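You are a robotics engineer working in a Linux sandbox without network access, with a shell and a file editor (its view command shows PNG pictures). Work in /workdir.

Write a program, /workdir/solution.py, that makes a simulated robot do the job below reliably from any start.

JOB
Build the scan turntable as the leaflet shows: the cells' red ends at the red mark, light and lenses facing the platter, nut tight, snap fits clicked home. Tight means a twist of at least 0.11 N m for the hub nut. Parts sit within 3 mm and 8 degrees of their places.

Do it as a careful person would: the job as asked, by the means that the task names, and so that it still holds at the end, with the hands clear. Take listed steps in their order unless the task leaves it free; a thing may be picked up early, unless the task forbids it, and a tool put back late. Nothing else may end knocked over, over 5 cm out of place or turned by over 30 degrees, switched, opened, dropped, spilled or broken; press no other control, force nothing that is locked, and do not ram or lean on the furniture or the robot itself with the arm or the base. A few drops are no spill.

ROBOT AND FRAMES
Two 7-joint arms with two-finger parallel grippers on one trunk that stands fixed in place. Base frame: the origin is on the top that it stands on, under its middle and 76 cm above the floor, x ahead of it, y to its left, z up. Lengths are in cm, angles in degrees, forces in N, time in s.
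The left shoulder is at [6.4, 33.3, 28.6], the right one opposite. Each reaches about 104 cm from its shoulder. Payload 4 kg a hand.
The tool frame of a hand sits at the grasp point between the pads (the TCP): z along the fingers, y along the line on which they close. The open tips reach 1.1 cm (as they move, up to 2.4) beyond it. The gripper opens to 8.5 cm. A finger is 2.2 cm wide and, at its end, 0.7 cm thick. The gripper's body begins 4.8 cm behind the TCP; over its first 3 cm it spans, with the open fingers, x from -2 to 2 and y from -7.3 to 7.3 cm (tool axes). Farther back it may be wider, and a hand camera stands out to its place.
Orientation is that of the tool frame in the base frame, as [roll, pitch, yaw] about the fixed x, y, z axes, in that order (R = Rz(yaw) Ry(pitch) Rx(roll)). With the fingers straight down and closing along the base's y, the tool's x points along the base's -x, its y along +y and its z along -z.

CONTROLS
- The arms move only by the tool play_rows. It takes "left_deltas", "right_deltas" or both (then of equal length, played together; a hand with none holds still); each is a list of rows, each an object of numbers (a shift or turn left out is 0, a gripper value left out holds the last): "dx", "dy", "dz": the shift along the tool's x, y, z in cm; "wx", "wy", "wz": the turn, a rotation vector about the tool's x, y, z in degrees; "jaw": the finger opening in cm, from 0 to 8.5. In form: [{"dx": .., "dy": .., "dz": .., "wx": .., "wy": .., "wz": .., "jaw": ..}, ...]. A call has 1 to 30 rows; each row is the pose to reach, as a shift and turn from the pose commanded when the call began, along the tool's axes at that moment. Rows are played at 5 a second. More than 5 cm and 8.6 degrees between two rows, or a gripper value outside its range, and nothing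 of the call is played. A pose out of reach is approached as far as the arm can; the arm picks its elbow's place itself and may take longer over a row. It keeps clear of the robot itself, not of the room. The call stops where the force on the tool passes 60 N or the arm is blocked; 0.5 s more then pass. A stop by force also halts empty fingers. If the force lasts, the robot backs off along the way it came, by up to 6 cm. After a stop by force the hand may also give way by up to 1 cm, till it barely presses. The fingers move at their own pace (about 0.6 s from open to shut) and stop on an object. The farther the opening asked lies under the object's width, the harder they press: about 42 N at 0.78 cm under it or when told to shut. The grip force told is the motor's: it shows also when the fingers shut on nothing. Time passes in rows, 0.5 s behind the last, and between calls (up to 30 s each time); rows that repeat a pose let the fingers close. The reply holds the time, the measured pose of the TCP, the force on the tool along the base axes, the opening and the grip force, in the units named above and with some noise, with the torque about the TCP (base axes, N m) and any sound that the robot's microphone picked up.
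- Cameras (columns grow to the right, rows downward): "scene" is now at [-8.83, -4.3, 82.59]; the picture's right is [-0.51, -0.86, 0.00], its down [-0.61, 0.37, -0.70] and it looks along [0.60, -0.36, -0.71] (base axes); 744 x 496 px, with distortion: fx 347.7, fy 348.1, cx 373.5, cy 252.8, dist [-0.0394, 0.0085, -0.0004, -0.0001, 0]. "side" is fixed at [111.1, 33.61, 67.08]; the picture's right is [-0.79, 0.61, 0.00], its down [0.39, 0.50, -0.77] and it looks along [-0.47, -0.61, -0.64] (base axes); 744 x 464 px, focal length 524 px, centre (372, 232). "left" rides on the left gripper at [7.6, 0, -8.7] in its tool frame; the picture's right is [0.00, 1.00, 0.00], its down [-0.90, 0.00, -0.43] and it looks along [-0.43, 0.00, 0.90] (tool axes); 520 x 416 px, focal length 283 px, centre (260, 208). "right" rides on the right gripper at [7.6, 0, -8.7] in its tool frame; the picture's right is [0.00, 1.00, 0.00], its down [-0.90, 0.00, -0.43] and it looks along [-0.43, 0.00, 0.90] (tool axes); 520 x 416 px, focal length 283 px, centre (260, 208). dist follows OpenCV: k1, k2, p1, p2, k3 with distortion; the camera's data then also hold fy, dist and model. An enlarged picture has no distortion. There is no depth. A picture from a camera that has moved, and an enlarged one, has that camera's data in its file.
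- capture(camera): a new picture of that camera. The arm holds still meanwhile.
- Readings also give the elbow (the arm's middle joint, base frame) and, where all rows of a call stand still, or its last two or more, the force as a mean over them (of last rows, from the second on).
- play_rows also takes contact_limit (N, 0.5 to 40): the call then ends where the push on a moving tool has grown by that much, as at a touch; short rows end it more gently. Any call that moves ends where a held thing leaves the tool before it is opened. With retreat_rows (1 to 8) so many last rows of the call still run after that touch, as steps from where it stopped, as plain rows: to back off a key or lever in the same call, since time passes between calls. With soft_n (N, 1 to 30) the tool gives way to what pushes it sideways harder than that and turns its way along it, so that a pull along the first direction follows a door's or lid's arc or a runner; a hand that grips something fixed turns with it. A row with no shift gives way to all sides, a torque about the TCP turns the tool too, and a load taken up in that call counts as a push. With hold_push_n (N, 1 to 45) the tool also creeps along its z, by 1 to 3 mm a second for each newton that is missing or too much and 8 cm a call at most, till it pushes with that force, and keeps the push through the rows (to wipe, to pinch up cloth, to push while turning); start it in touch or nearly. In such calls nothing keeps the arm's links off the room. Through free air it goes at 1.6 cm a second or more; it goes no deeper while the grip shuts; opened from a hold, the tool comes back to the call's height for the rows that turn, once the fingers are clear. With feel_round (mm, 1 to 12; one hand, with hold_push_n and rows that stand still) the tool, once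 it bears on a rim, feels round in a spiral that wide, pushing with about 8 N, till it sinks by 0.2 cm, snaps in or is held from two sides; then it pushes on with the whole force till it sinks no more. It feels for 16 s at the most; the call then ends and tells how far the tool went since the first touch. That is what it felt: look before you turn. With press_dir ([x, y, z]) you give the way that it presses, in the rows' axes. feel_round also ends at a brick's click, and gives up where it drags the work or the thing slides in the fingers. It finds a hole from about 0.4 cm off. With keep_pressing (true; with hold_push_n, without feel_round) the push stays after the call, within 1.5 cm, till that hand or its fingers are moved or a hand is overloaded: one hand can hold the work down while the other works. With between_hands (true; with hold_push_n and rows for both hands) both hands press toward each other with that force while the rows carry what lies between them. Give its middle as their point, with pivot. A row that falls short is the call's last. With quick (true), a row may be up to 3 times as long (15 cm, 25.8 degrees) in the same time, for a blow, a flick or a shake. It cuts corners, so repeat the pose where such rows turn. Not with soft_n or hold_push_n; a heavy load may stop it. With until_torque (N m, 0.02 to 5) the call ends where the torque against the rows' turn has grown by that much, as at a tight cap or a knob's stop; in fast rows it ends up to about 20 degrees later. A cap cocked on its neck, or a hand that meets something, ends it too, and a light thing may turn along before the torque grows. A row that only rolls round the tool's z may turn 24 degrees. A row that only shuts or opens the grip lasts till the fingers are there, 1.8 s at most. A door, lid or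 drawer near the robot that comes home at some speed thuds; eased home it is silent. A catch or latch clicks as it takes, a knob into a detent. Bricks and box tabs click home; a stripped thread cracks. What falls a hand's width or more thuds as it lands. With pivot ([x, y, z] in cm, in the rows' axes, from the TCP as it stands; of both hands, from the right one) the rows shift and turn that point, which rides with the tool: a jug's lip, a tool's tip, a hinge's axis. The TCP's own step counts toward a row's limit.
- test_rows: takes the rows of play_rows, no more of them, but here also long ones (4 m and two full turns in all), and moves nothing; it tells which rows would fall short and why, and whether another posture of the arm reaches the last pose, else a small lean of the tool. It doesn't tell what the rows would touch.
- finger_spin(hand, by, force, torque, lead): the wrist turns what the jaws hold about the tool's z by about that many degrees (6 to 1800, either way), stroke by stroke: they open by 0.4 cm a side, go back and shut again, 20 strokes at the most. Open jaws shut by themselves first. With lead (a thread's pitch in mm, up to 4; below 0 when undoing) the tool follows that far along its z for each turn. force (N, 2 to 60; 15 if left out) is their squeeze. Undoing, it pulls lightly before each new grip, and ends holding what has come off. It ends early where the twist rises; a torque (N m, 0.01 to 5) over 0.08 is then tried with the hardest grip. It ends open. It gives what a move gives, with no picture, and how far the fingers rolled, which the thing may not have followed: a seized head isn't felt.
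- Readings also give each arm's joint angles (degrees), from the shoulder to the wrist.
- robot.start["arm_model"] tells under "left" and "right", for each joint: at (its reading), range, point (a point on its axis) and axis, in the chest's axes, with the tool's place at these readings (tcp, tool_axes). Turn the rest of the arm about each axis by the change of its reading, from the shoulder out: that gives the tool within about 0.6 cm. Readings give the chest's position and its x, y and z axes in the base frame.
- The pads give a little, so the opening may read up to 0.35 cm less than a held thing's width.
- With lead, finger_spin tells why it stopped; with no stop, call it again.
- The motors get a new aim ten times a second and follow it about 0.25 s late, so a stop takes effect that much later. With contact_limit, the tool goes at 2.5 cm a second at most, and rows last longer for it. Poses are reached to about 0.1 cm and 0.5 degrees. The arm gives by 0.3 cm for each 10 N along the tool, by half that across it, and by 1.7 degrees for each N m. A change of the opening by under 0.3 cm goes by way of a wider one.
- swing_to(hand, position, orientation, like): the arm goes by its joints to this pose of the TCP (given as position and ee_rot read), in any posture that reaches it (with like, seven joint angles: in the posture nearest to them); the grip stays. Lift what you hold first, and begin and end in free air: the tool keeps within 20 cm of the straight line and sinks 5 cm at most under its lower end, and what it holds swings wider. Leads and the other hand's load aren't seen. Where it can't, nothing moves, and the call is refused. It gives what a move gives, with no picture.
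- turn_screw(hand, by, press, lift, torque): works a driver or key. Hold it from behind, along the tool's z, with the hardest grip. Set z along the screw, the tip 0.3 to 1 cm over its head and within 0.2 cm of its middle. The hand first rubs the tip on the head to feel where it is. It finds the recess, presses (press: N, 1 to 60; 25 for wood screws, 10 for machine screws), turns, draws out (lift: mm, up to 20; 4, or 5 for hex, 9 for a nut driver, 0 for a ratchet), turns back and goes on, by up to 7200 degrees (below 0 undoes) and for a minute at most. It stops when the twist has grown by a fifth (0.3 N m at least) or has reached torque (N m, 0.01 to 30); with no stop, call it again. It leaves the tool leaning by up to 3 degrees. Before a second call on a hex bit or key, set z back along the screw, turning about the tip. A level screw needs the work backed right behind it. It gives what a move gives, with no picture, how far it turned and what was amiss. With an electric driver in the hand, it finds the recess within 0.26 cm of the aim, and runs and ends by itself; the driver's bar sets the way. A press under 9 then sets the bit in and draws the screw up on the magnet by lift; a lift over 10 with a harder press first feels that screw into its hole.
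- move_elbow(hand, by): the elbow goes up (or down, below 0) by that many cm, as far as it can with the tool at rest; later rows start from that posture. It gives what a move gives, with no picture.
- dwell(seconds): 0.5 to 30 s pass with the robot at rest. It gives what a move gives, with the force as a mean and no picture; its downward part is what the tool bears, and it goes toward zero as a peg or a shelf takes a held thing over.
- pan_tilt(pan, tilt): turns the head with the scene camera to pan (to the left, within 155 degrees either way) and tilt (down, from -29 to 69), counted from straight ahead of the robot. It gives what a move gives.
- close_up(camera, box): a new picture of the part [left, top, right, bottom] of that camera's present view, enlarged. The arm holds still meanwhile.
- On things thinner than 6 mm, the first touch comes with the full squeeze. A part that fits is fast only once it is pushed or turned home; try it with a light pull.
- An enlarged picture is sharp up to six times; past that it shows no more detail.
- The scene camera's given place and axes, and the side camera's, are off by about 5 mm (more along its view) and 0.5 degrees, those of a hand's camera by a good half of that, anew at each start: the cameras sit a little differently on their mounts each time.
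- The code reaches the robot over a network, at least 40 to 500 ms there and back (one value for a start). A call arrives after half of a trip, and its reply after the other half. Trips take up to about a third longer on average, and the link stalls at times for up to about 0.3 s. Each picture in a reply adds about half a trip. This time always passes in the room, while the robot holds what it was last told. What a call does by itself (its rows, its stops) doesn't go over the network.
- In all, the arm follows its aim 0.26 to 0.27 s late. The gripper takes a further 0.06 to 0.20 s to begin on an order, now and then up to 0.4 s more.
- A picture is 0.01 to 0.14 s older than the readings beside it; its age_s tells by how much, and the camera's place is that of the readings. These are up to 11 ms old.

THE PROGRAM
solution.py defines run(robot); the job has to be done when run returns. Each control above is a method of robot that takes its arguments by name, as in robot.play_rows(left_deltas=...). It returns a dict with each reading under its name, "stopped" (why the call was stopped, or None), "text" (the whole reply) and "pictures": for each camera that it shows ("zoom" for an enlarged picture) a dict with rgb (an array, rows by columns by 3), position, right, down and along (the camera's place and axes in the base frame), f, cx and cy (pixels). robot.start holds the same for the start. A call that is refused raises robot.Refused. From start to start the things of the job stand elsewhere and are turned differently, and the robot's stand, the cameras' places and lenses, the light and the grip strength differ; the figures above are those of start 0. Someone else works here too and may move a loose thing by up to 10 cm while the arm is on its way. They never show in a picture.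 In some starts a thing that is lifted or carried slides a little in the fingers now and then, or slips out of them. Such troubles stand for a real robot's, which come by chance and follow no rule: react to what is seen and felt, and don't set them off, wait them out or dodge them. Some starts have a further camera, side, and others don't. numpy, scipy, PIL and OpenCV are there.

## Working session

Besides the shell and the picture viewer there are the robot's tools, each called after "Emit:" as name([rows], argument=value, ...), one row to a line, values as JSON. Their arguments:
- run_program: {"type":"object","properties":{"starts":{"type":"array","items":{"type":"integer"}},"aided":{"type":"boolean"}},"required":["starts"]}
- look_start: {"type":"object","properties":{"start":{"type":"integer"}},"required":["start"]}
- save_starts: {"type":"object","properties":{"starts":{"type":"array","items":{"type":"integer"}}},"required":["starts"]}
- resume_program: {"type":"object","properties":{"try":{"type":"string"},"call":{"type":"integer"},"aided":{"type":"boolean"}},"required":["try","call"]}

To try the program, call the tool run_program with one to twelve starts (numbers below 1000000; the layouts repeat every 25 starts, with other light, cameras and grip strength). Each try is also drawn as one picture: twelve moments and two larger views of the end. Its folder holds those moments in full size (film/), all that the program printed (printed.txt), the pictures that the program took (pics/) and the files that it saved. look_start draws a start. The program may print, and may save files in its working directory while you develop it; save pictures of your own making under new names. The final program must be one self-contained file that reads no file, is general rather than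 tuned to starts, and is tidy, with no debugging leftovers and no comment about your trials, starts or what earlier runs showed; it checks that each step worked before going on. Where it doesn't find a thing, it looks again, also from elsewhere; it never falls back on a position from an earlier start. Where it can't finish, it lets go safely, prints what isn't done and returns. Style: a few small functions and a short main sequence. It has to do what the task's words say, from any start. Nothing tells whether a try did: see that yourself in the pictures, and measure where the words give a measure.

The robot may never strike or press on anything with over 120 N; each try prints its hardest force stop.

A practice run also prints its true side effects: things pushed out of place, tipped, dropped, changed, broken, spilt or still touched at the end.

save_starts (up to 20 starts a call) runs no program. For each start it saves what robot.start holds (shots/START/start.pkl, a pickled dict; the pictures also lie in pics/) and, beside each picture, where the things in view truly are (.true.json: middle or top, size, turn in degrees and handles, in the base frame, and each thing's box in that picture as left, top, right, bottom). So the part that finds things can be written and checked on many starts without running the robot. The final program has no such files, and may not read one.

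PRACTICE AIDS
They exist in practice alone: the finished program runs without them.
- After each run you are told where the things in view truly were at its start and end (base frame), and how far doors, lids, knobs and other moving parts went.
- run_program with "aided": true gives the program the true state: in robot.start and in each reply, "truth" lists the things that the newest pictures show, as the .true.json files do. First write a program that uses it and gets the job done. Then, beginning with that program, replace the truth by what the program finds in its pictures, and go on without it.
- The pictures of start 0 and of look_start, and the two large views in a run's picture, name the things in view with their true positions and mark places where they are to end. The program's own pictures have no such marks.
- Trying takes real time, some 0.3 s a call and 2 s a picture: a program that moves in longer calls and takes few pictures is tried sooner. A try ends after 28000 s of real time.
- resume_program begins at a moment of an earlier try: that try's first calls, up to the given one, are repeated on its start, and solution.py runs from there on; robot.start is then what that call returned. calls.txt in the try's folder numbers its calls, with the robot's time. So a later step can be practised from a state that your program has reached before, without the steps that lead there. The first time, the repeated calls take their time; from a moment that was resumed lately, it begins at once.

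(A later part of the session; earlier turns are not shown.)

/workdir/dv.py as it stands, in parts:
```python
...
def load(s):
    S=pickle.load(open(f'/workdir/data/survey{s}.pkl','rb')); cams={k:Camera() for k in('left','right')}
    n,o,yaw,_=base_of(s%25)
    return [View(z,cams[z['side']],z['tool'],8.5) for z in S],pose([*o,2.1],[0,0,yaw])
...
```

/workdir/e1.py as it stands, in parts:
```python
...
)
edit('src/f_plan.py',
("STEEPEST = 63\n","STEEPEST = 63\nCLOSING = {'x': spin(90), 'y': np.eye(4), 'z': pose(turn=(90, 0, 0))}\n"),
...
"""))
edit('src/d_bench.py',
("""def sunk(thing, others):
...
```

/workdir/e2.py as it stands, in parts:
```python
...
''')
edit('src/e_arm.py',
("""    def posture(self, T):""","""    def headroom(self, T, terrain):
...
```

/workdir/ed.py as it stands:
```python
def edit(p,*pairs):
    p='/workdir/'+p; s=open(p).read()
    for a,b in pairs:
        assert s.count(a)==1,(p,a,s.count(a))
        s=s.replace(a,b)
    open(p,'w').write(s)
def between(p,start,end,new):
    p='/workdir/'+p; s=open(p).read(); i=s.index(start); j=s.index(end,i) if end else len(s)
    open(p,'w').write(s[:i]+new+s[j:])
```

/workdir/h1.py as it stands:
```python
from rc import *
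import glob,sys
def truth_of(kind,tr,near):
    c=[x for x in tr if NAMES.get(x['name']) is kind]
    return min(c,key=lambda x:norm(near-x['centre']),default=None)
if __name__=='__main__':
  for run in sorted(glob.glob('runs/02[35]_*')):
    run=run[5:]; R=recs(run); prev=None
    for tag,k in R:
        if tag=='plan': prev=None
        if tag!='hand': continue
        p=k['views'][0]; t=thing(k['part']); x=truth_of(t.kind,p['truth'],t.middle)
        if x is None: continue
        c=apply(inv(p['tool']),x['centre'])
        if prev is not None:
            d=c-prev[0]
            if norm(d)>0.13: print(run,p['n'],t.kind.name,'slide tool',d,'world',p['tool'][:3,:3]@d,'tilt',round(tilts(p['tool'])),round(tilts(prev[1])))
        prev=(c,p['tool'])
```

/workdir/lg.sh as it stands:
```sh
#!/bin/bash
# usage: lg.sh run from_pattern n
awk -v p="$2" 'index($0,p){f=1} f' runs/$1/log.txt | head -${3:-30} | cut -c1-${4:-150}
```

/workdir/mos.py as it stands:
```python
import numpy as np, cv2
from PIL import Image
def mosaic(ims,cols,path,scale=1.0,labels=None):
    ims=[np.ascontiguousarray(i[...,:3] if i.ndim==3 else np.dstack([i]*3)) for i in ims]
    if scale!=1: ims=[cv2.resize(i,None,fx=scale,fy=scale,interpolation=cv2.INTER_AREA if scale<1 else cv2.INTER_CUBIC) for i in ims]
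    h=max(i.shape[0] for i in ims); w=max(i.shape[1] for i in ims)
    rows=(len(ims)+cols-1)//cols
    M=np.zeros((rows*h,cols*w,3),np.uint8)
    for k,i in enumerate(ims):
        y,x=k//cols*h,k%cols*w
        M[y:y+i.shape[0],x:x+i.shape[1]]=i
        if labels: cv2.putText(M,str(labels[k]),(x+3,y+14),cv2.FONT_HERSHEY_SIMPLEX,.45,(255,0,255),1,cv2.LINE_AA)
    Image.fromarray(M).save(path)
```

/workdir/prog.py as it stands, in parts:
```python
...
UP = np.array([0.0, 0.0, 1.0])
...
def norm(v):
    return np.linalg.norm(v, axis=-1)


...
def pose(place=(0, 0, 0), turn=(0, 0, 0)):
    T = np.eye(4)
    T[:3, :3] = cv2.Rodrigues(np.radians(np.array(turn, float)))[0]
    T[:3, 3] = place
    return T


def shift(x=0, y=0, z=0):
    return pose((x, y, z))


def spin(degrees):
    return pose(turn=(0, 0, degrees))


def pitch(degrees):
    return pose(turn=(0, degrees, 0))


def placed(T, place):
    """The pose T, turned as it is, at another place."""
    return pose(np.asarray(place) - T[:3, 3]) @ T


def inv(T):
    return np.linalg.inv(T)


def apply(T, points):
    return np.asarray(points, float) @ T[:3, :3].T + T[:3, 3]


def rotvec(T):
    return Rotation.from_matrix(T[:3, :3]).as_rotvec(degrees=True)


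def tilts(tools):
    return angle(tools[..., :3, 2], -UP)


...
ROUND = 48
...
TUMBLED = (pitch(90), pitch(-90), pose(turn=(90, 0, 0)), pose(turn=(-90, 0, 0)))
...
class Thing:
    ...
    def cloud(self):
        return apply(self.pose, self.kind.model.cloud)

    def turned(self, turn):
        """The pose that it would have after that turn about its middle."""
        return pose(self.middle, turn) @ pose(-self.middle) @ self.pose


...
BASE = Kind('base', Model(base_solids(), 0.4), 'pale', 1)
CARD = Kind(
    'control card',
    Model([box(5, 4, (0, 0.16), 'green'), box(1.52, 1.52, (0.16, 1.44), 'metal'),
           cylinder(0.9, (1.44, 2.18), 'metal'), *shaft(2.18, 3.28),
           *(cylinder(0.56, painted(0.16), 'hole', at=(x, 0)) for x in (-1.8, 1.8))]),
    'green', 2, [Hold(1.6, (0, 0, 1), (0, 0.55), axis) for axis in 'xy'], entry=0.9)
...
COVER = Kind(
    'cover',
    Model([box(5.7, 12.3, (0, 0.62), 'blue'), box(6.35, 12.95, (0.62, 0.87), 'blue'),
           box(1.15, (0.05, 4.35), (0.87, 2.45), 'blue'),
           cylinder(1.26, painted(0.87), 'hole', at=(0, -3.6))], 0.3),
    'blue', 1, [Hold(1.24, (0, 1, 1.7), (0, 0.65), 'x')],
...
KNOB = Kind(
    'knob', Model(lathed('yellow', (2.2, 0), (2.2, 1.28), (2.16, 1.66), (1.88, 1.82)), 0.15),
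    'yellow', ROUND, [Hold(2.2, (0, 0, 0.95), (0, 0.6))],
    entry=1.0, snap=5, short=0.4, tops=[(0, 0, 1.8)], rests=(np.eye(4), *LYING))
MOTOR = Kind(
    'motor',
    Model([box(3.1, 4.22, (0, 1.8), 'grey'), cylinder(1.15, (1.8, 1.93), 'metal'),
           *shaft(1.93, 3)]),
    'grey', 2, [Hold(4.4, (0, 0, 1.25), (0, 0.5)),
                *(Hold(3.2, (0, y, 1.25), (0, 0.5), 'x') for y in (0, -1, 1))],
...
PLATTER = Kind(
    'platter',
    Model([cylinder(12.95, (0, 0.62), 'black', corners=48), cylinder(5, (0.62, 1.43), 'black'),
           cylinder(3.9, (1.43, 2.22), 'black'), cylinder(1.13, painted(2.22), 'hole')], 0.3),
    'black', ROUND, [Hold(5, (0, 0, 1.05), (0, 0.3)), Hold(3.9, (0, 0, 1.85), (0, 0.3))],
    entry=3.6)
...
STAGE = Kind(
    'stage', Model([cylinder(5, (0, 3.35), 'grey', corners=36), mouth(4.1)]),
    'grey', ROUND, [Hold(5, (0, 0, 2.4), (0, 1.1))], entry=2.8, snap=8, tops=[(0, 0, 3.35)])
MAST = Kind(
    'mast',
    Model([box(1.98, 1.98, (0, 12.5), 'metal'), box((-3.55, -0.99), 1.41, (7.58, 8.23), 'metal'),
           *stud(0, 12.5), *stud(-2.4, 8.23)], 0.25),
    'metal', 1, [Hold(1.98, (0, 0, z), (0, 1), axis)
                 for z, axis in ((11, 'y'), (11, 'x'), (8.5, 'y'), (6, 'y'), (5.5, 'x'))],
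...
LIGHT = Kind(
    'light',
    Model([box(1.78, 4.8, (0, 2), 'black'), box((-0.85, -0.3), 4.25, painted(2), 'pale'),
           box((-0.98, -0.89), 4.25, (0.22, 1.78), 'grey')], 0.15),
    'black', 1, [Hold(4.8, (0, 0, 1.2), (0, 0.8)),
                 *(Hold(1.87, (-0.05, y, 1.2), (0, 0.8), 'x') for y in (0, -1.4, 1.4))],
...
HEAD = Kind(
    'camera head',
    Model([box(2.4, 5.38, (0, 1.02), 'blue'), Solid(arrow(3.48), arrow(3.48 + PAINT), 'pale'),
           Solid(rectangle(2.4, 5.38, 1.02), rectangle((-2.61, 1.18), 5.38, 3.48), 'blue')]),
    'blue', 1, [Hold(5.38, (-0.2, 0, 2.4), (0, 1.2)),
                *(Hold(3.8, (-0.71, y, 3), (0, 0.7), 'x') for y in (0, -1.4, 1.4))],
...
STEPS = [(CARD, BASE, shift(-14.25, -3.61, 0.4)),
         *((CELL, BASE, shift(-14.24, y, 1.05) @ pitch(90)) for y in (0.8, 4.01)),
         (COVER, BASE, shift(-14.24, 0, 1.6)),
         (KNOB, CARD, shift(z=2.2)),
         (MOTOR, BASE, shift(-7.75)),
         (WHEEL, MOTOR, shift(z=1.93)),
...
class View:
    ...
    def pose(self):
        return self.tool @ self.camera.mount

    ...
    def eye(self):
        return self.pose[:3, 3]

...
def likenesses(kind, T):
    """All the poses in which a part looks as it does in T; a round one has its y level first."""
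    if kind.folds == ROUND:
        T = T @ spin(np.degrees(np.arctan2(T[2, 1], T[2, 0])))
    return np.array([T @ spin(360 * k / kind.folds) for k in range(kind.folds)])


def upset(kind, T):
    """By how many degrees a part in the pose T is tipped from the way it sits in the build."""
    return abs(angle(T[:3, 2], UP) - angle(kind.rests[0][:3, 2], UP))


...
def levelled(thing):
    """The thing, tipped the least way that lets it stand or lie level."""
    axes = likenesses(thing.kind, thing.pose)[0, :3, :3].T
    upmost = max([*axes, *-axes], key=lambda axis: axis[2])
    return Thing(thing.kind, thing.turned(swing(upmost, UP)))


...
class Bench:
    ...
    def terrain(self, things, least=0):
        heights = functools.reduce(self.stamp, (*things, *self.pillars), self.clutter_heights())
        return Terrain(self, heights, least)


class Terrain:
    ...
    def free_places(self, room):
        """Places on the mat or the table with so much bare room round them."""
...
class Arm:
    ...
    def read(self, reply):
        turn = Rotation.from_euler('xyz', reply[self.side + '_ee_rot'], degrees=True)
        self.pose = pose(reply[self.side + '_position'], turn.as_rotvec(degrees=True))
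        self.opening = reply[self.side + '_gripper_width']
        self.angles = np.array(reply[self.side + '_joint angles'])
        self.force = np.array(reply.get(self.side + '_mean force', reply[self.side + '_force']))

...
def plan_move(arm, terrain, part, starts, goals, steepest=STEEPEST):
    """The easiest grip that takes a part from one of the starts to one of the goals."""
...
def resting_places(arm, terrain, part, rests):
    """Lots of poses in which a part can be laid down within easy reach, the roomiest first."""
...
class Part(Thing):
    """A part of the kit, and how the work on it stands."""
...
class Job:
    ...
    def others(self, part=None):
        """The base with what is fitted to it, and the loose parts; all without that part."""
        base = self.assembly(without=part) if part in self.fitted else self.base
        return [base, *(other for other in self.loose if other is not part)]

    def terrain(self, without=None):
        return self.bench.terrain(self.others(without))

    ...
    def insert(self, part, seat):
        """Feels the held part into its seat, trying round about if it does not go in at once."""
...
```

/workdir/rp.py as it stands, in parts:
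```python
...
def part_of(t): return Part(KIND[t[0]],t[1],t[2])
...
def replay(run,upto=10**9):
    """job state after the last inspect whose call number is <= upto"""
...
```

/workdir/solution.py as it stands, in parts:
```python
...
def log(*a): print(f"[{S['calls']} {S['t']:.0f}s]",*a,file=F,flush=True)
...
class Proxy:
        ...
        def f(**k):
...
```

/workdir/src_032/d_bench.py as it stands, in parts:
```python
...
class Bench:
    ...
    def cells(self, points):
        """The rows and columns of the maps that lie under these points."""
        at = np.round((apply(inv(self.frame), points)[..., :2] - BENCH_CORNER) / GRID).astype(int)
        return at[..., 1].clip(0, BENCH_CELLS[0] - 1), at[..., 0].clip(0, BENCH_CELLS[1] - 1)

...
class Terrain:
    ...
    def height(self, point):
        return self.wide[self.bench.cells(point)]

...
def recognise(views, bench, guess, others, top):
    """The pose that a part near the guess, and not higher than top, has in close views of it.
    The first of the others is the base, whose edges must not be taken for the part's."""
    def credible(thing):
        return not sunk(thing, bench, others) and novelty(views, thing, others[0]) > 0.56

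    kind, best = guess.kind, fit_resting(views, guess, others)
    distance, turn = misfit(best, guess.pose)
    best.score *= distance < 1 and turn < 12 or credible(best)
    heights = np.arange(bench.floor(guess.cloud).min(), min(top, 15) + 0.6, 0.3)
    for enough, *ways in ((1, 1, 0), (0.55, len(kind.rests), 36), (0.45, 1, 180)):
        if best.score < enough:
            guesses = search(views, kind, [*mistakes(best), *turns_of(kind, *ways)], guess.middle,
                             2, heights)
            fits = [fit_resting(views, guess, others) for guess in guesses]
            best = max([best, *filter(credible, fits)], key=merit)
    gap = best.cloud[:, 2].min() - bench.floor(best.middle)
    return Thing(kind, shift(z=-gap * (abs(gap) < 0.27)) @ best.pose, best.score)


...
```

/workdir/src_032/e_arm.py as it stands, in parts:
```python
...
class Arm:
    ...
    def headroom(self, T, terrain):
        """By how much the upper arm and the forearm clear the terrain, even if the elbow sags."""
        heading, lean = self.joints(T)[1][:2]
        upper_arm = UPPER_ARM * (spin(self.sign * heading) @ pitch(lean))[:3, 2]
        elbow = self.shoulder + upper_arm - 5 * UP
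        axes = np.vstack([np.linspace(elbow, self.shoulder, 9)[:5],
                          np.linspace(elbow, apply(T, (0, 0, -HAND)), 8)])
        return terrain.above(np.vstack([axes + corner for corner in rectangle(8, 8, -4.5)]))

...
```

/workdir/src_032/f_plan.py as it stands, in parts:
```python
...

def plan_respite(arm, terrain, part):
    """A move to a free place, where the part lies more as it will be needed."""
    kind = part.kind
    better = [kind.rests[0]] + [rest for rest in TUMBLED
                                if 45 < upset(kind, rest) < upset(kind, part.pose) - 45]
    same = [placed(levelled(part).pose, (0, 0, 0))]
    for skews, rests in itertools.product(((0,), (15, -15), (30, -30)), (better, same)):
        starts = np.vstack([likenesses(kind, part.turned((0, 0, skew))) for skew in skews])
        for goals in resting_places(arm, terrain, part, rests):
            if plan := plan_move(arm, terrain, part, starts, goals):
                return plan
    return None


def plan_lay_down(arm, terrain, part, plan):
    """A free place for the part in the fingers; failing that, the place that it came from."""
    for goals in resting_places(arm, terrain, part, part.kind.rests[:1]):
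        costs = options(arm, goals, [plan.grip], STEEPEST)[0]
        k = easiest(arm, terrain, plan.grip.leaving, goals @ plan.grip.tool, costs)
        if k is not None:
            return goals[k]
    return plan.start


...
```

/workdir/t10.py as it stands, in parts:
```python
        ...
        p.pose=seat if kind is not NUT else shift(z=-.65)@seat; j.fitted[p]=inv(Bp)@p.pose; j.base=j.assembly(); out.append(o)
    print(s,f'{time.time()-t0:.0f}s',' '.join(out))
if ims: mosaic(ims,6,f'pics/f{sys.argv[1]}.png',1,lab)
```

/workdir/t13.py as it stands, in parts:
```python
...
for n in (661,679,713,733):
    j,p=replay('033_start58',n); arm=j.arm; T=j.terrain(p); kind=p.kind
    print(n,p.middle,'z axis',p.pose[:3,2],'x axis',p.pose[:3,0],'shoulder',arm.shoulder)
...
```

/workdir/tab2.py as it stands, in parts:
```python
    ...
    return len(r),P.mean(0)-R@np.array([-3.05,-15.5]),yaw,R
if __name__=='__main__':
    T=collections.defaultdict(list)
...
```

```bash
cd /workdir && cat > t14.py <<'E'
from rp import *
j,p=replay('033_start58',713); arm=j.arm; T=j.terrain(p)
B=j.base.pose
for kind,rest in ((MAST,pitch(90)),(MAST,pose(turn=(90,0,0))),(KNOB,pitch(90)),(MOTOR,pitch(90)),(LIGHT,pitch(90)),(HEAD,pose(turn=(90,0,0))),(STAGE,pitch(90))):
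  print(kind.name,rotvec(rest))
  for xy in ((27,-4),(-30,-2),(-40,-6)):
    place=apply(B,(*xy,-1.2)); d=place-arm.shoulder; az=np.degrees(np.arctan2(d[1],d[0])); m=kind.model; out=''; t0=time.time()
    for h in range(0,360,30):
        top=rest[:3,2]; R=spin(az+h-np.degrees(np.arctan2(top[1],top[0])))@rest
        low=apply(R,m.cloud-m.middle)[:,2].min()
        q=Part(kind,pose(place-low*UP)@R@shift(*-m.middle),1)
        pl=plan_move(arm,T,q,likenesses(kind,q.pose),next(resting_places(arm,T,q,kind.rests[:1])))
        out+=f' {h}:'+('--' if not pl else f'{tilts(pl.start@pl.grip.tool):.0f}/{pl.grip.cost:.0f}')
    print(f'  d{norm(d[:2]):.0f}',out,f'{(time.time()-t0)/12:.1f}s')
E
python t14.py 2>&1 | cut -c1-170
```

```text
mast [ 0. 90.  0.]
  d35  0:-- 30:-- 60:40/26 90:40/26 120:30/26 150:-- 180:-- 210:-- 240:30/33 270:40/26 300:40/26 330:40/26 0.5s
  d62  0:-- 30:-- 60:30/33 90:50/26 120:50/26 150:30/26 180:-- 210:30/26 240:40/26 270:40/26 300:-- 330:-- 0.5s
  d72  0:-- 30:-- 60:-- 90:-- 120:50/26 150:40/26 180:30/26 210:40/26 240:40/26 270:-- 300:-- 330:-- 0.4s
mast [90.  0.  0.]
  d35  0:-- 30:-- 60:40/26 90:30/26 120:30/26 150:-- 180:-- 210:-- 240:30/26 270:40/26 300:40/26 330:40/26 0.4s
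  d62  0:-- 30:-- 60:30/26 90:50/26 120:50/26 150:30/33 180:-- 210:30/26 240:40/26 270:40/26 300:-- 330:-- 0.4s
  d72  0:-- 30:-- 60:-- 90:-- 120:50/26 150:40/26 180:30/33 210:40/26 240:50/26 270:-- 300:-- 330:-- 0.4s
knob [ 0. 90.  0.]
  d35  0:-- 30:-- 60:30/42 90:60/42 120:30/42 150:-- 180:-- 210:-- 240:30/42 270:60/42 300:60/42 330:30/42 0.2s
  d62  0:-- 30:-- 60:30/42 90:60/30 120:50/30 150:-- 180:-- 210:30/42 240:-- 270:-- 300:-- 330:-- 0.2s
  d72  0:-- 30:-- 60:-- 90:-- 120:60/30 150:30/42 180:-- 210:30/42 240:30/42 270:-- 300:-- 330:-- 0.2s
motor [ 0. 90.  0.]
  d35  0:-- 30:-- 60:40/10 90:30/10 120:30/10 150:-- 180:-- 210:-- 240:30/10 270:30/10 300:40/10 330:40/10 0.4s
  d62  0:-- 30:-- 60:30/10 90:60/0 120:50/10 150:-- 180:-- 210:30/10 240:30/10 270:-- 300:-- 330:-- 0.4s
  d72  0:-- 30:-- 60:-- 90:-- 120:60/0 150:40/10 180:-- 210:40/10 240:40/10 270:-- 300:-- 330:-- 0.4s
light [ 0. 90.  0.]
  d35  0:-- 30:-- 60:30/30 90:30/30 120:30/30 150:-- 180:-- 210:-- 240:30/30 270:30/30 300:30/30 330:30/30 0.4s
  d62  0:-- 30:-- 60:30/30 90:60/42 120:-- 150:-- 180:-- 210:30/30 240:30/30 270:-- 300:-- 330:-- 0.4s
  d72  0:-- 30:-- 60:-- 90:-- 120:60/42 150:30/30 180:-- 210:30/30 240:30/30 270:-- 300:-- 330:-- 0.4s
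camera head [90.  0.  0.]
  d35  0:30/3 30:30/3 60:40/3 90:40/3 120:40/3 150:-- 180:-- 210:-- 240:30/3 270:40/3 300:50/3 330:50/3 0.4s
  d62  0:-- 30:-- 60:30/3 90:60/3 120:60/3 150:30/45 180:-- 210:30/3 240:30/3 270:50/3 300:-- 330:-- 0.4s
  d72  0:-- 30:-- 60:-- 90:-- 120:60/3 150:40/3 180:-- 210:40/3 240:50/3 270:-- 300:-- 330:-- 0.4s
stage [ 0. 90.  0.]
  d35  0:62/26 30:52/10 60:50/0 90:60/0 120:52/10 150:33/22 180:-- 210:33/10 240:61/10 270:60/0 300:60/0 330:40/0 0.2s
  d62  0:-- 30:41/36 60:31/0 90:60/0 120:60/0 150:54/22 180:33/22 210:30/0 240:30/0 270:50/12 300:31/0 330:-- 0.1s
  d72  0:-- 30:-- 60:41/30 90:31/0 120:60/0 150:50/0 180:31/0 210:50/0 240:40/0 270:33/10 300:-- 330:-- 0.1s
```

```bash
cd /workdir && ./lg.sh 033_start60 "== knob" 26 420; echo; grep -A14 -B3 -m1 "NOT SEEN" runs/033_start55/log.txt | cut -c1-260; echo;  grep -A12 -B5 -m1 "NOT SEEN" runs/033_start72/log.txt | cut -c1-260;  ./lg.sh 033_start60 "[70" 22 220 | tail -18
```

```text
[196 448s] == knob
[204 465s]   inspect knob at [-48.32  -6.6   -1.01] upset 90.0 score 0.53 err [-0.02 -0.05 -0.  ] moved 0.11
[204 465s]   grip w 2.2 open 3.5 cost 42 tilt 60->30 goal [-14.32  -3.64   2.61] tool [-1.64  0.    2.79]
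[207 476s]       play_rows {'left_position':[31.98,32.83,41.63],'left_jointangles':[-0.4,-7.3,-0.7,93.2,0.2,94.1,-0.3],'left_elbow':[0.68,33.67,70.0],'right_position':[21.62,-63.96,5.78],'right_jointangles':[-105.3,61.8,-18.6,94.2,-22.9,73.0,142.7],'right_elbow':[-4.25,-68.46,48.53]} | the right upper arm leant on something, up to 74 N | stopped in row 3 (right hand): the arm was blocked (upper arm on something outsi
[207 476s]   SETBACK in pick the arm was stopped on its way
[223 504s]   base moved [-0.07 -0.01] [-0.] 0.79
[231 521s]   inspect knob at [-48.27  -6.6   -1.02] upset 90.0 score 0.59 err [-0.03 -0.07 -0.  ] moved 0.02
[231 521s]   reviewed; fitted 4
[239 537s]   inspect knob at [-48.28  -6.6   -1.02] upset 90.0 score 0.58 err [-0.03 -0.08 -0.  ] moved 0.00
[239 537s]   grip w 2.2 open 3.5 cost 42 tilt 60->30 goal [-14.32  -3.64   2.61] tool [-1.64  0.    2.79]
[247 551s]   in hand: seen-held [-0.02  0.   -0.01] [-0.09  0.31  0.05] score 0.49  [-0.05 -0.05  0.01]
[247 551s]   picked opening 2.17 q [-93.  63.   1.  97. -38.  76. 158.]
[260 577s]   in hand: seen-held [-0.02  0.   -0.  ] [-0.11  0.31  0.06] score 0.68  [0.04 0.03 0.08]
[262 581s]   sink over -0.16 aside [0.11 0.07] F [ 1.1 -0.1  0.5]
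[262 581s]   inserted [0.1  0.07 0.25] 0 F [ 1.1 -0.1  0.5]
[270 594s]   base moved [ 0.07 -0.01] [-0.03] 0.71
[270 594s]   inspect knob at [-14.28  -3.65   3.66] upset 0.0 score 0.71 err [-0.02 -0.01  0.07] moved 0.13
[275 606s]       play_rows heard: snap
[276 607s]   pressed knob 1
[282 617s]   base moved [0.03 0.01] [0.08] 0.68
[282 617s]   inspect knob at [-14.32  -3.64   3.53] upset 0.0 score 0.69 err [-0.02 -0.01  0.04] moved 0.13
[282 617s] DONE knob [ 0.   -0.01  0.02] 0.0deg cpu 101 real 1195
[282 617s] == motor
[288 630s]   inspect motor at [-22.87   6.1    0.29] upset 0.0 score 0.77 err [-0.06  0.02  0.  ] moved 0.04
[288 630s]   grip w 4.4 open 5.7 cost 0 tilt 0->0 goal [-7.75  0.    0.  ] tool [0.   0.   2.91]
[294 642s]   in hand: seen-held [-0.03 -0.01 -0.01] [0.04 1.02 0.03] score 0.71  [-0.06 -0.01  0.  ]

[346 708s]   inspect roller at [-2.46  4.16  1.14] upset 0.0 score 0.64 err [-0.04  0.04 -0.06] moved 0.09
[346 708s] DONE roller [-0.06 -0.01 -0.06] 2.5deg cpu 100 real 1360
[346 708s] == roller
[356 725s]   inspect NOT SEEN
[362 740s]   whereabouts 1 ['roller at [39.27  2.09 -0.11] upset 0.1 score 0.35 err [22.82 25.8  -1.3 ]', 'roller at [ 39.31 -18.46  -0.11] upset 0.1 score 0.29 err [37.38 11.3  -1.3 ]', 'roller at [39.28 -8.16 -0.12] upset 0.7 score 0.26 err [30.08 18.56 -1.3
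[368 751s]   inspect NOT SEEN
[374 762s]   inspect NOT SEEN
[380 775s]   inspect NOT SEEN
[382 783s]   whereabouts 1 ['roller at [ 38.8  -19.12   0.01] upset 15.1 score 0.33 err [37.48 10.48 -1.19]']
[388 794s]   inspect NOT SEEN
[421 860s]   whereabouts 12 ['roller at [ -9.02 -15.57  -0.08] upset 0.0 score 0.60 err [-0.03 -0.04 -0.08]', 'roller at [ 1.34 29.6  -0.83] upset 36.4 score 0.38 err [-15.35  20.72  -2.03]', 'roller at [ 3.48 30.   -1.03] upset 32.7 score 0.33 err [-14.12  22
[428 889s]   inspect roller at [ -9.02 -15.5   -0.12] upset 0.0 score 0.63 err [-0.07  0.01 -0.12] moved 0.08
[428 889s]   grip w 2.17 open 3.5 cost 0 tilt 0->0 goal [-2.4  -4.17  1.2 ] tool [1.91 0.   0.  ]
[436 904s]   in hand: seen-held [-0.06 -0.03 -0.05] [-0.02  0.05 -0.24] score 0.46  [ 0.05 -0.02 -0.22]
[436 904s]   picked opening 2.15 q [ -15.   46.    7.   92.   -7.   43. -110.]
[438 908s]   in hand: seen-held [-0.06 -0.03 -0.09] [-0.02  0.06 -0.27] score 0.60  [-0.01  0.06 -0.15]
[440 914s]   sink over -0.12 aside [-0.    0.02] F [0.2 0.  0.3]
[440 914s]   inserted [-0.01  0.02 -0.12] 0 F [0.2 0.  0.3]

[485 1134s]   inserted [0.09 0.02 0.  ] 1 F [-0.84  0.14  3.28]
[493 1147s]   base moved [0.03 0.06] [0.02] 0.64
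[493 1147s]   inspect stage at [ 0.08 -0.04  5.46] upset 0.0 score 0.87 err [-0.    0.   -0.05] moved 0.02
[493 1147s] DONE stage [ 0.08 -0.04  0.01] 0.0deg cpu 117 real 2337
[493 1147s] == mast
[504 1169s]   inspect NOT SEEN
[508 1183s]   whereabouts 1 ['mast at [26.39 19.2   4.8 ] upset 0.2 score 0.49 err [-0.02  0.11  0.2 ]', 'mast at [32.92 11.9   0.02] upset 97.0 score 0.43 err [ 0.54  9.89 -4.58]']
[514 1194s]   inspect mast at [26.38 19.22  4.61] upset 0.0 score 0.47 err [-0.02  0.08  0.01] moved 0.18
[522 1208s]   inspect NOT SEEN
[522 1208s]   grip w 1.98 open 3.3 cost 14 tilt 20->20 goal [ 9.48 -0.    0.  ] tool [ 0.    0.66 12.8 ]
[528 1223s]   in hand: seen-held [-0.05 -0.03 -0.03] [ 0.14 -0.36 -0.33] score 0.51  [ 0.04 -0.01  0.01]
[528 1223s]   picked opening 1.99 q [-71.  12.   6. 141. -10.  47.  -9.]
[531 1234s]   in hand: seen-held [-0.04 -0.03 -0.06] [ 0.06 -0.17 -0.33] score 0.74  [ 0.05 -0.    0.05]
[533 1240s]   sink over 0.11 aside [-0.07 -0.08] F [-0.7  0.   2.8]
[534 1242s]       play_rows heard: snap
[534 1242s]   inserted [ 0.   -0.07  0.  ] 1 F [-1.87  0.78  8.39]
[545 1259s]   base moved [-0.04  0.01] [0.11] 0.66
[545 1259s]   inspect mast at [ 8.23 -0.14  6.71] upset 0.0 score 0.60 err [ 0.01 -0.01  0.01] moved 0.04
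[84 232s]   reviewed; fitted 0
[90 246s]   inspect control card at [-36.79 -14.1    0.43] upset 0.0 score 0.65 err [ 0.01  0.06 -0.06] moved 0.01
[90 246s]   grip w 1.6 open 2.9 cost 3 tilt 0->0 goal [-14.25  -3.61   0.4 ] tool [0.   0.   2.88]
[96 258s]   in hand: seen-held [-0.05 -0.   -0.04] [-0.1  -0.03  0.11] score 0.48  [ 0.    0.05 -0.06]
[96 258s]   picked opening 1.60 q [-35.  37.   6. 115.  -7.  29.  -4.]
[98 264s]   in hand: seen-held [-0.05 -0.   -0.05] [-0.18 -0.03  0.15] score 0.47  [-0.02 -0.06 -0.03]
[101 269s]   sink over -0.00 aside [-0.09 -0.04] F [ 0.5 -0.2  1.1]
[101 269s]   inserted [-0.09 -0.04 -0.  ] 0 F [ 0.5 -0.2  1.1]
[109 282s]   base moved [ 0.01 -0.02] [-0.14] 0.66
[109 282s]   inspect control card at [-14.32  -3.64   2.05] upset 0.0 score 0.57 err [-0.02 -0.03 -0.05] moved 0.04
[109 282s] DONE control card [-0.07 -0.03  0.01] 0.3deg cpu 85 real 635
[109 282s] == cell
[115 295s]   inspect cell at [-18.08 -12.02  -0.51] upset 0.0 score 0.61 err [-0.07 -0.03 -0.31] moved 0.27
[115 295s]   grip w 1.38 open 2.7 cost 0 tilt 0->0 goal [-14.24   0.8    1.05] tool [1.98 0.   0.  ]
[121 307s]   in hand: seen-held [-0.07  0.02 -0.05] [-0.    0.27  0.14] score 0.28  [-0.04 -0.01 -0.31]
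[121 307s]   picked opening 1.37 q [-26.  42. -18. 106.  21.  35.  40.]
[123 312s]   in hand: seen-held [-0.07  0.02 -0.3 ] [-0.03  0.34  0.03] score 0.49  [-0.02 -0.12 -0.28]
[126 318s]   sink over 0.35 aside [-0.08  0.  ] F [-2.54 -0.97  3.88]
```

```bash
cd /workdir && grep -h "leant" runs/0*/log.txt | cut -c1-520 | tail; grep -n "^20[567] " runs/033_start60/calls.txt | cut -c1-400; ls runs/033_start60/film | head -20; ls shots/10 shots/10/pics 2>/dev/null | head -20
```

```text
[156 517s]       play_rows the right forearm leant on something, up to 68 N | hardest press of base, trunk or arm so far: 67 N | stops so far: 1 | stopped in row 14 (right hand): the arm was blocked (forearm on something outside); the commanded pose is now 
[159 524s]       play_rows the right forearm leant on something, up to 50 N | hardest press of base, trunk or arm so far: 67 N | stops so far: 1
[160 525s]       move_elbow the right forearm leant on something, up to 48 N | hardest press of base, trunk or arm so far: 67 N | stops so far: 1
[604 1478s]       play_rows the right forearm leant on something, up to 70 N | stopped in row 24 (right hand): the arm was blocked (forearm on something outside); the commanded pose is now 
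[207 476s]       play_rows {'left_position':[31.98,32.83,41.63],'left_jointangles':[-0.4,-7.3,-0.7,93.2,0.2,94.1,-0.3],'left_elbow':[0.68,33.67,70.0],'right_position':[21.62,-63.96,5.78],'right_jointangles':[-105.3,61.8,-18.6,94.2,-22.9,73.0,142.7],'right_elbow':[-4.25,-68.46,48.53]} | the right upper arm leant on something, up to 74 N | stopped in row 3 (right hand): the arm was blocked (upper arm on something outside); the commanded pose is now
205:205 470.8 s play_rows
206:206 473.5 s play_rows
207:207 475.7 s play_rows
00_0s.png
01_51s.png
02_112s.png
03_195s.png
04_289s.png
05_398s.png
06_624s.png
07_857s.png
08_1064s.png
09_1302s.png
10_1610s.png
11_1821s.png
shots/10:
pics
start.pkl

shots/10/pics:
000_left.json
000_left.png
000_left.true.json
000_right.json
000_right.png
000_right.true.json
000_scene.json
000_scene.png
000_scene.true.json
000_side.json
000_side.png
000_side.true.json
```

View /workdir/runs/033_start60/film.png

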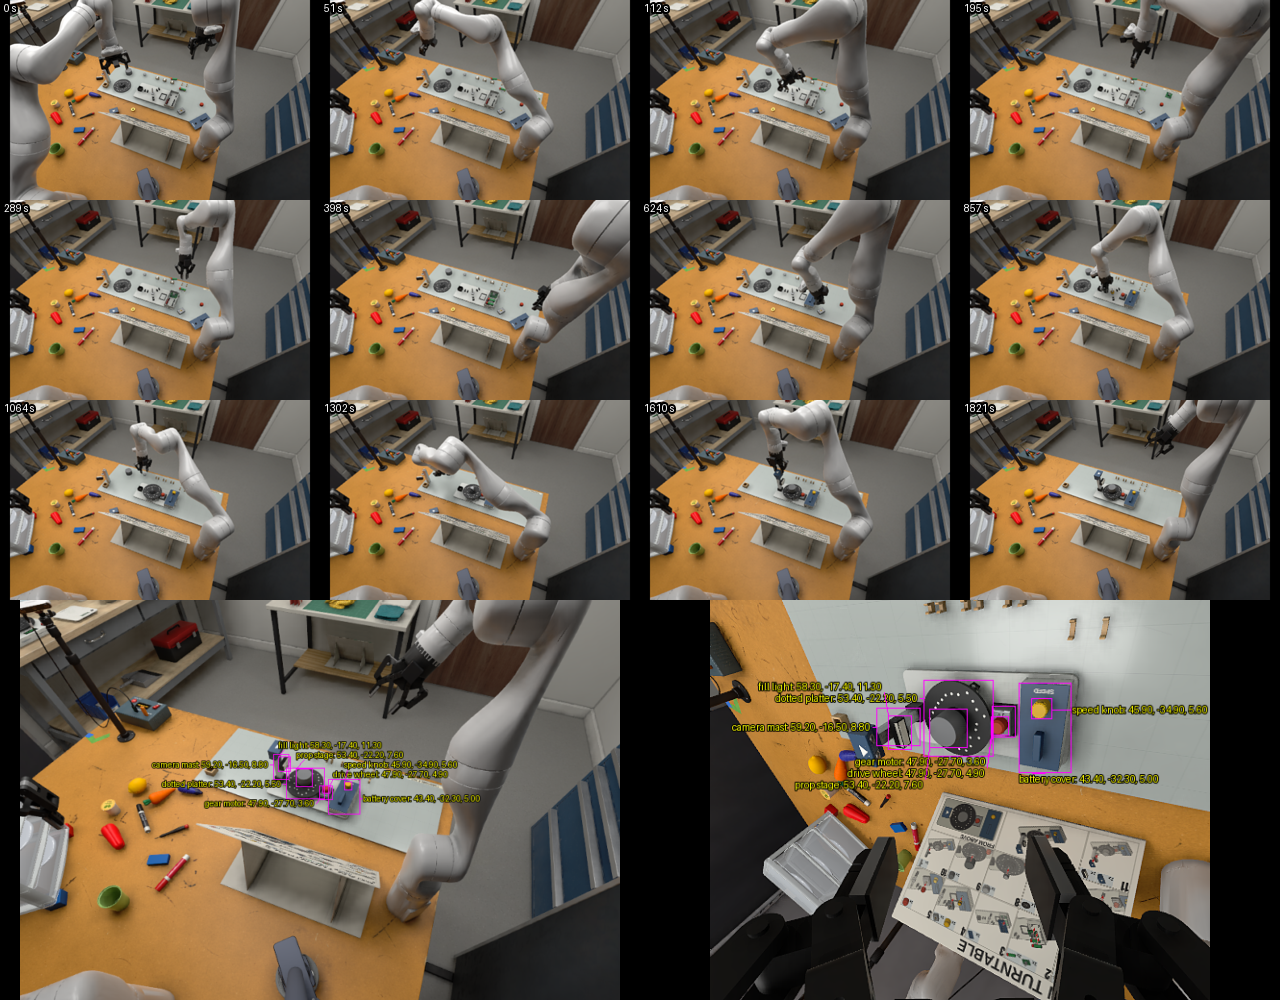

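```bash
cd /workdir && python - <<'E'
from mos import *
import json
ims=[np.array(Image.open(f).convert('RGB')) for f in ('shots/10/pics/000_side.png','shots/10/pics/000_scene.png','shots/8/pics/000_scene.png')]
import glob
print(sorted(f.split('/')[1] for f in glob.glob('shots/*/pics/000_side.png')))
ims.append(np.array(Image.open(sorted(glob.glob('shots/6/pics/000_s*.png')+glob.glob('shots/12/pics/000_side.png'))[0]).convert('RGB')))
mosaic(ims,2,'tmp.png')
print(json.load(open('shots/10/pics/000_side.json')),json.load(open('shots/10/pics/000_scene.json')))
E
```

```text
['0', '1', '10', '11', '12', '13', '14', '15', '16', '17', '18', '19', '2', '20', '21', '22', '23', '24', '3', '4', '5', '6', '7', '8', '9']
{'position': [137.84, -9.76, 70.35], 'right': [-0.2224, 0.975, 0.0], 'down': [0.6007, 0.137, -0.7876], 'along': [-0.7679, -0.1752, -0.6161], 'f': 550.3, 'cx': 372.0, 'cy': 232.0, 'age_s': 0.029} {'position': [-8.89, -2.68, 81.48], 'right': [-0.3537, -0.9354, 0.0], 'down': [-0.7493, 0.2834, -0.5985], 'along': [0.5598, -0.2117, -0.8011], 'f': 318.1, 'cx': 373.5, 'cy': 252.8, 'fy': 318.5, 'dist': [-0.0394, 0.0085, -0.0004, -0.0001, 0], 'model': 'radial', 'age_s': 0.04}
```

View /workdir/tmp.png

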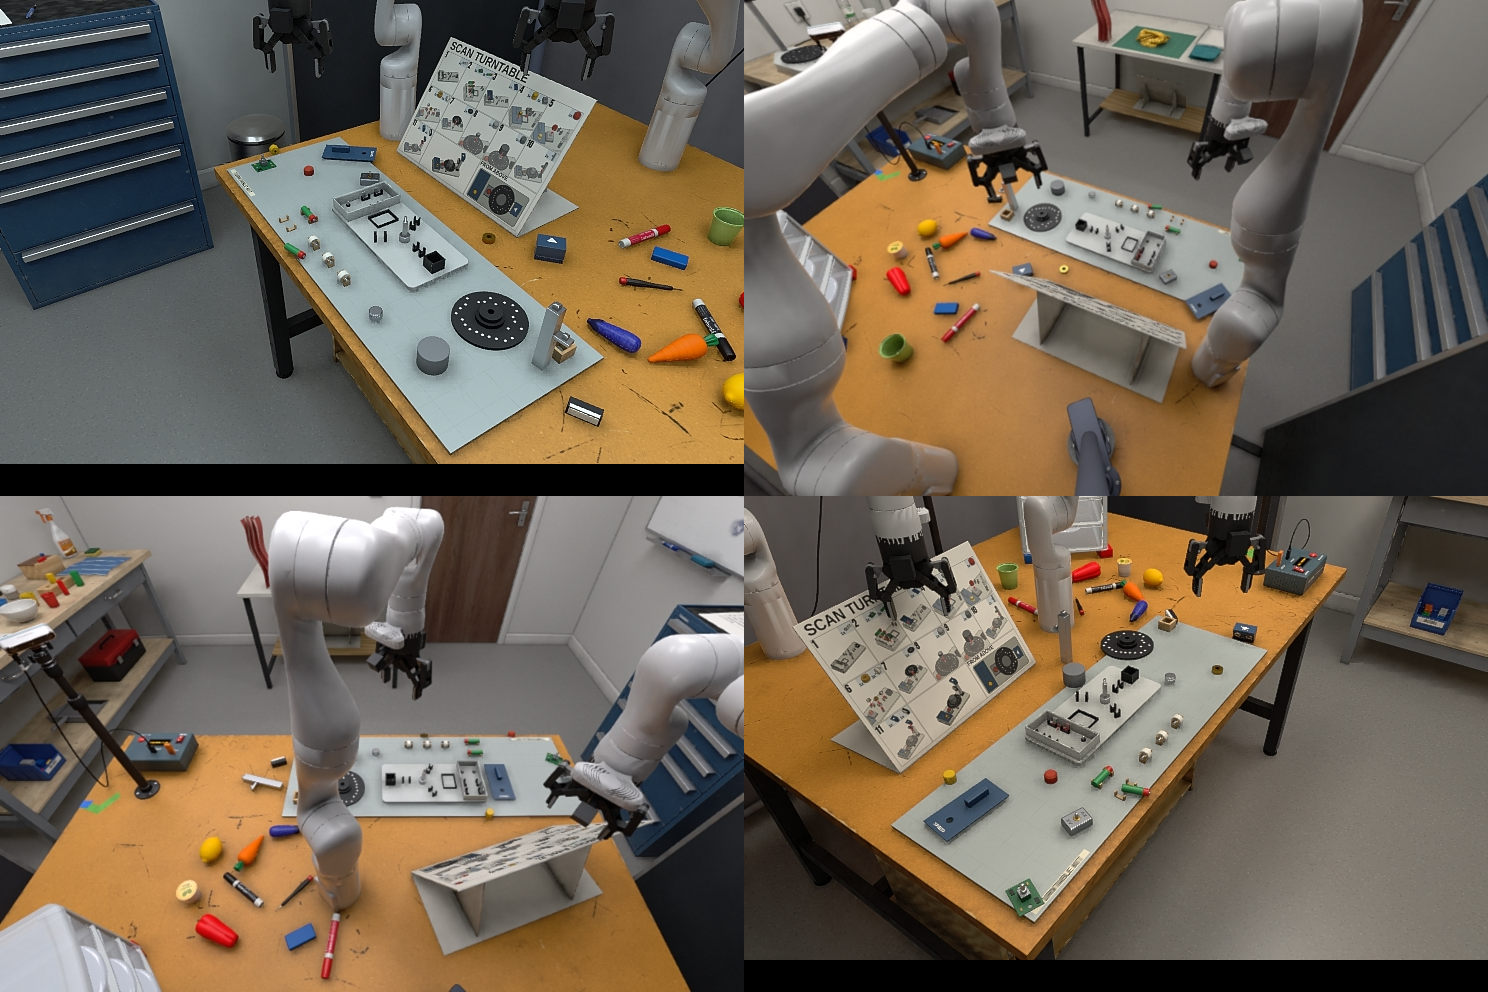

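```bash
cd /workdir && python - <<'E'
import json,numpy as np
from prog import *
np.set_printoptions(precision=1,suppress=True)
def ray(f,u,v):
    c=json.load(open(f)); return np.array(c['position']),np.array(c['along'])+(u-c['cx'])/c['f']*np.array(c['right'])+(v-c['cy'])/c['f']*np.array(c['down'])
def ground(r,z=0): return r[0]+r[1]*(z-r[0][2])/r[1][2]
B=pose((43.5,39.25,0),(0,0,135))
g=ground(ray('shots/8/pics/000_scene.json',146,294)); print('pole foot',g,apply(inv(B),g),np.degrees(np.arctan2(g[1]-33,g[0]-6)),norm(g[:2]-[6,33]))
r=ray('shots/8/pics/000_scene.json',45,168)
for z in (40,50,60,70): print(z,ground(r,z))
E
for r in runs/03[23]_*; do python - $r <<'E'
import sys,re
q=[abs(float(m)) for m in re.findall(r'picked opening \S+ q \[\s*(-?\d+)',open(sys.argv[1]+'/log.txt').read())]
print(sys.argv[1][5:],sorted(q)[-3:],end='; ')
E
done
```

```text
pole foot [-16.2  96.    0. ] [82.4  2.   0. ] 109.37903838657705 66.82808849054811
40 [-16.4 103.1  40. ]
50 [-14.9  80.1  50. ]
60 [-13.5  57.2  60. ]
70 [-12.   34.2  70. ]
032_start50 [33.0, 36.0, 44.0]; 032_start51 [36.0, 36.0, 48.0]; 032_start54 [40.0, 42.0, 80.0]; 032_start57 [38.0, 39.0, 45.0]; 032_start59 [39.0, 45.0, 51.0]; 032_start70 [39.0, 40.0, 66.0]; 033_start52 [31.0, 36.0, 38.0]; 033_start53 [40.0, 44.0, 49.0]; 033_start55 [46.0, 46.0, 53.0]; 033_start56 [51.0, 53.0, 64.0]; 033_start58 [55.0, 87.0, 90.0]; 033_start60 [42.0, 45.0, 93.0]; 033_start66 [59.0, 63.0, 65.0]; 033_start71 [44.0, 44.0, 74.0]; 033_start72 [66.0, 71.0, 95.0]; 033_start87 [62.0, 66.0, 90.0]; 
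```

```bash
cd /workdir && python - <<'E'
from ed import *
edit('src/d_bench.py',
("    best.score *= distance < 1 and turn < 12 or credible(best)\n",
 "    best.score *= distance < 1 and turn < 12 and best.cloud[:, 2].min() > -0.5 or credible(best)\n"),
("abs(gap) < 0.27","abs(gap) < 0.21"))
edit('src/e_arm.py',
('''        """By how much the upper arm and the forearm clear the terrain, even if the elbow sags."""
''','''        """By how much the upper arm and the forearm clear the terrain, even if the elbow sags.
        The room behind the shoulders is not known, so the arm keeps out of it."""
'''),
('''        elbow = self.shoulder + upper_arm - 5 * UP
''','''        elbow = self.shoulder + upper_arm - 5 * UP
        if abs(heading) > (98 if terrain.bench.table[terrain.bench.cells(elbow)] else 80):
            return -np.inf
'''))
between('src/f_plan.py','def plan_respite','def plan_lay_down','''def stopovers(arm, terrain, part):
    """Lots of poses on the way to the seat: first those in which the part lies more as it is
    needed, then those in which it lies as it does now, but so that it can be righted."""
    kind = part.kind
    better = [kind.rests[0]] + [rest for rest in TUMBLED
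                                if 45 < upset(kind, rest) < upset(kind, part.pose) - 45]
    same = [placed(likenesses(kind, levelled(part).pose)[0], (0, 0, 0))]
    righted = list(resting_places(arm, terrain, part, better))
    yield from righted
    for starts, goals in itertools.product(resting_places(arm, terrain, part, same), righted):
        if onward := plan_move(arm, terrain, part, starts, goals):
            yield likenesses(kind, onward.start)


def plan_respite(arm, terrain, part):
    """A move to a free place on the way to the seat; if need be, with the fingers askew."""
    starts = [np.vstack([likenesses(part.kind, part.turned((0, 0, skew))) for skew in skews])
              for skews in ((0,), (15, -15), (30, -30))]
    for lot, goals in zip(starts, itertools.tee(stopovers(arm, terrain, part), len(starts))):
        if plan := next(filter(None, (plan_move(arm, terrain, part, lot, g) for g in goals)), None):
            return plan
    return None


''')
E
python - <<'E'
import sys; sys.path.insert(0,'/workdir')
from ed import *
between('src/f_plan.py','def plan_respite','def plan_lay_down','''def plan_respite(arm, terrain, part):
    """A move to a free place on the way to the seat; if need be, with the fingers askew."""
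    for skews in ((0,), (15, -15), (30, -30)):
        starts = np.vstack([likenesses(part.kind, part.turned((0, 0, skew))) for skew in skews])
        for goals in stopovers(arm, terrain, part):
            if plan := plan_move(arm, terrain, part, starts, goals):
                return plan
    return None


''')
E
python build.py && cat > t15.py <<'E'
from rp import *
j,p=replay('033_start58',587); k=j.k
g=part_of(k['guess']); t0=time.time()
b=recognise(j.views[:2],j.bench,g,j.others(p),max(j.terrain(p).height(g.middle),1))
print('recognised',b.middle,b.pose[:3,0],b.score,[x['centre'] for x in j.views[0].truth if 'mast' in x['name']],time.time()-t0)
def chain(j,p,seat):
    out=''; arm=j.arm; kind=p.kind; t0=time.time()
    for n in range(6):
        T=j.terrain(p)
        d=plan_move(arm,T,p,likenesses(kind,p.pose),likenesses(kind,seat),31)
        pl=d or plan_respite(arm,T,p)
        if not pl: return out+' NONE'+f' {time.time()-t0:.0f}s'
        out+=f" {'D' if d else 'r'}{tilts(pl.start@pl.grip.tool):.0f}>{tilts(pl.goal@pl.grip.tool):.0f}"
        if d: return out+f' {time.time()-t0:.0f}s'
        p.pose=pl.goal; p.pose=p.turned((0,0,np.random.normal(0,2)))
    return out+' LOOP'
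if __name__=='__main__':
  for n in (554,661,679,713,733):
    j,p=replay('033_start58',n); print(n,chain(j,p,j.base.pose@shift(9.48)))
  j,p=replay('033_start60',204); print('knob',chain(j,p,j.base.pose@shift(-14.25,-3.61,2.6)))
E
python t15.py
```

```text
1913 lines
recognised [ 8.97 73.07  0.99] [ 0.87  0.49 -0.  ] 0.5674137524170806 [[9.0, 73.0, 1.0]] 0.6187095642089844
554  r40>50 D0>0 1s
661  r0>0 D60>30 2s
679  r0>0 D60>30 2s
713  r0>0 D60>30 2s
733  r0>0 D60>30 2s
knob  r0>0 D60>30 1s
```

```bash
cd /workdir && cat > t16.py <<'E'
from t15 import *
run=sys.argv[1]; rng=np.random.default_rng(int(sys.argv[2]))
j,p=replay(run,60); j.parts=[]; j.base=Thing(BASE,j.base.pose,1); T=j.terrain(); P=T.free_places(8); P=P[P[:,2]>.5]
seats={k:(j.base.pose@(shift(-14.25,-3.61,.4) if s is CARD else shift(-7.75) if s is MOTOR else shift(9.48) if s is MAST else np.eye(4))@t) for k,s,t in STEPS}
for kind in seats:
    rests={'up':np.eye(4),'p90':pitch(90),'inv':pitch(180)}
    if kind.folds<ROUND: rests['r90']=pose(turn=(90,0,0))
    if kind.folds==1: rests['p-90']=pitch(-90)
    if kind in (CARD,COVER,PLATTER): rests={'inv':pitch(180),'p140':pitch(140),'r140':pose(turn=(140,0,0))}
    if kind is MAST: del rests['inv'],rests['p-90']; rests['p-70']=pitch(-72)
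    for name,rest in rests.items():
        if upset(kind,rest)<1: continue
        res=[]
        for _ in range(2):
            R=spin(rng.uniform(0,360))@rest; m=kind.model; low=apply(R,m.cloud-m.middle)[:,2].min()
            q=Part(kind,pose(P[rng.integers(len(P))]-low*UP)@R@shift(*-m.middle),1)
            res.append(chain(j,q,seats[kind]))
        print(kind.name,name,' |'.join(res),flush=True)
E
(timeout 570 python t16.py 033_start52 1 > o1.txt 2>&1 &  timeout 570 python t16.py 033_start56 2 > o2.txt 2>&1; wait); paste -d'#' o1.txt <(cut -d' ' -f3- o2.txt) | cut -c1-200
```

```text
recognised [ 8.97 73.07  0.99] [ 0.87  0.49 -0.  ] 0.5674137524170806 [[9.0, 73.0, 1.0]] 0.5707459449768066#8.97 73.07  0.99] [ 0.87  0.49 -0.  ] 0.5674137524170806 [[9.0, 73.0, 1.0]] 0.65476346015930
control card inv  NONE 37s | NONE 42s#inv  NONE 38s | NONE 42s
control card p140  NONE 37s | r50>0 r0>0 D60>30 1s#p140  NONE 37s | NONE 39s
control card r140  r50>0 r0>0 D60>30 26s | r50>0 r0>0 D60>30 32s#r140  NONE 46s | NONE 44s
cell up  r60>30 D0>0 2s | r60>30 D0>0 2s# r60>30 D0>0 2s | r50>40 D0>0 2s
cell inv  D60>31 0s | r50>40 D0>0 2s# r60>30 D0>0 2s | D60>30 0s
cover inv  NONE 24s | NONE 22s# NONE 21s | NONE 20s
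cover p140  NONE 22s | NONE 21s# NONE 21s | NONE 21s
cover r140  NONE 21s | NONE 22s# NONE 20s | NONE 20s
knob p90  r0>0 D60>30 1s | r0>0 D60>30 1s# D60>30 0s | r0>0 r50>40 D0>0 1s
knob inv  r60>30 r0>0 D60>30 2s | r60>30 r0>0 D60>30 2s# r40>50 r30>60 D0>0 1s | r60>30 r0>0 D60>30 2s
motor p90  r30>60 D0>0 1s | r30>60 D0>0 1s# r40>50 D0>0 1s | r30>60 D0>0 1s
motor inv  r40>50 r30>60 D0>0 2s | r50>40 r0>0 D60>30 3s# r40>50 r40>50 D0>0 2s | r30>60 r0>0 r50>40 D0>0 4s
motor r90  r50>40 D0>0 1s | r30>60 D0>0 1s# D60>30 0s | r0>0 D60>30 2s
drive wheel p90  r10>10 D60>30 1s | D61>30 0s#p90  r0>0 D60>30 1s | r0>0 D60>30 1s
drive wheel inv  r0>0 r40>50 D61>30 4s | r60>30 r0>0 D60>30 2s#inv  r40>50 D60>30 1s | r60>30 r40>50 D0>0 1s
bush p90  r0>0 r40>50 D0>0 2s | D60>30 0s# D61>30 0s | D60>30 0s
bush inv  NONE 40s | NONE 41s# NONE 49s | NONE 49s
roller up  D60>30 0s | r30>60 D0>0 1s# D60>30 0s | D60>30 0s
roller inv  NONE 31s | r60>30 D0>0 1s# r30>60 D0>0 1s | r40>50 D0>0 1s
platter inv  NONE 49s | NONE 50s#
```

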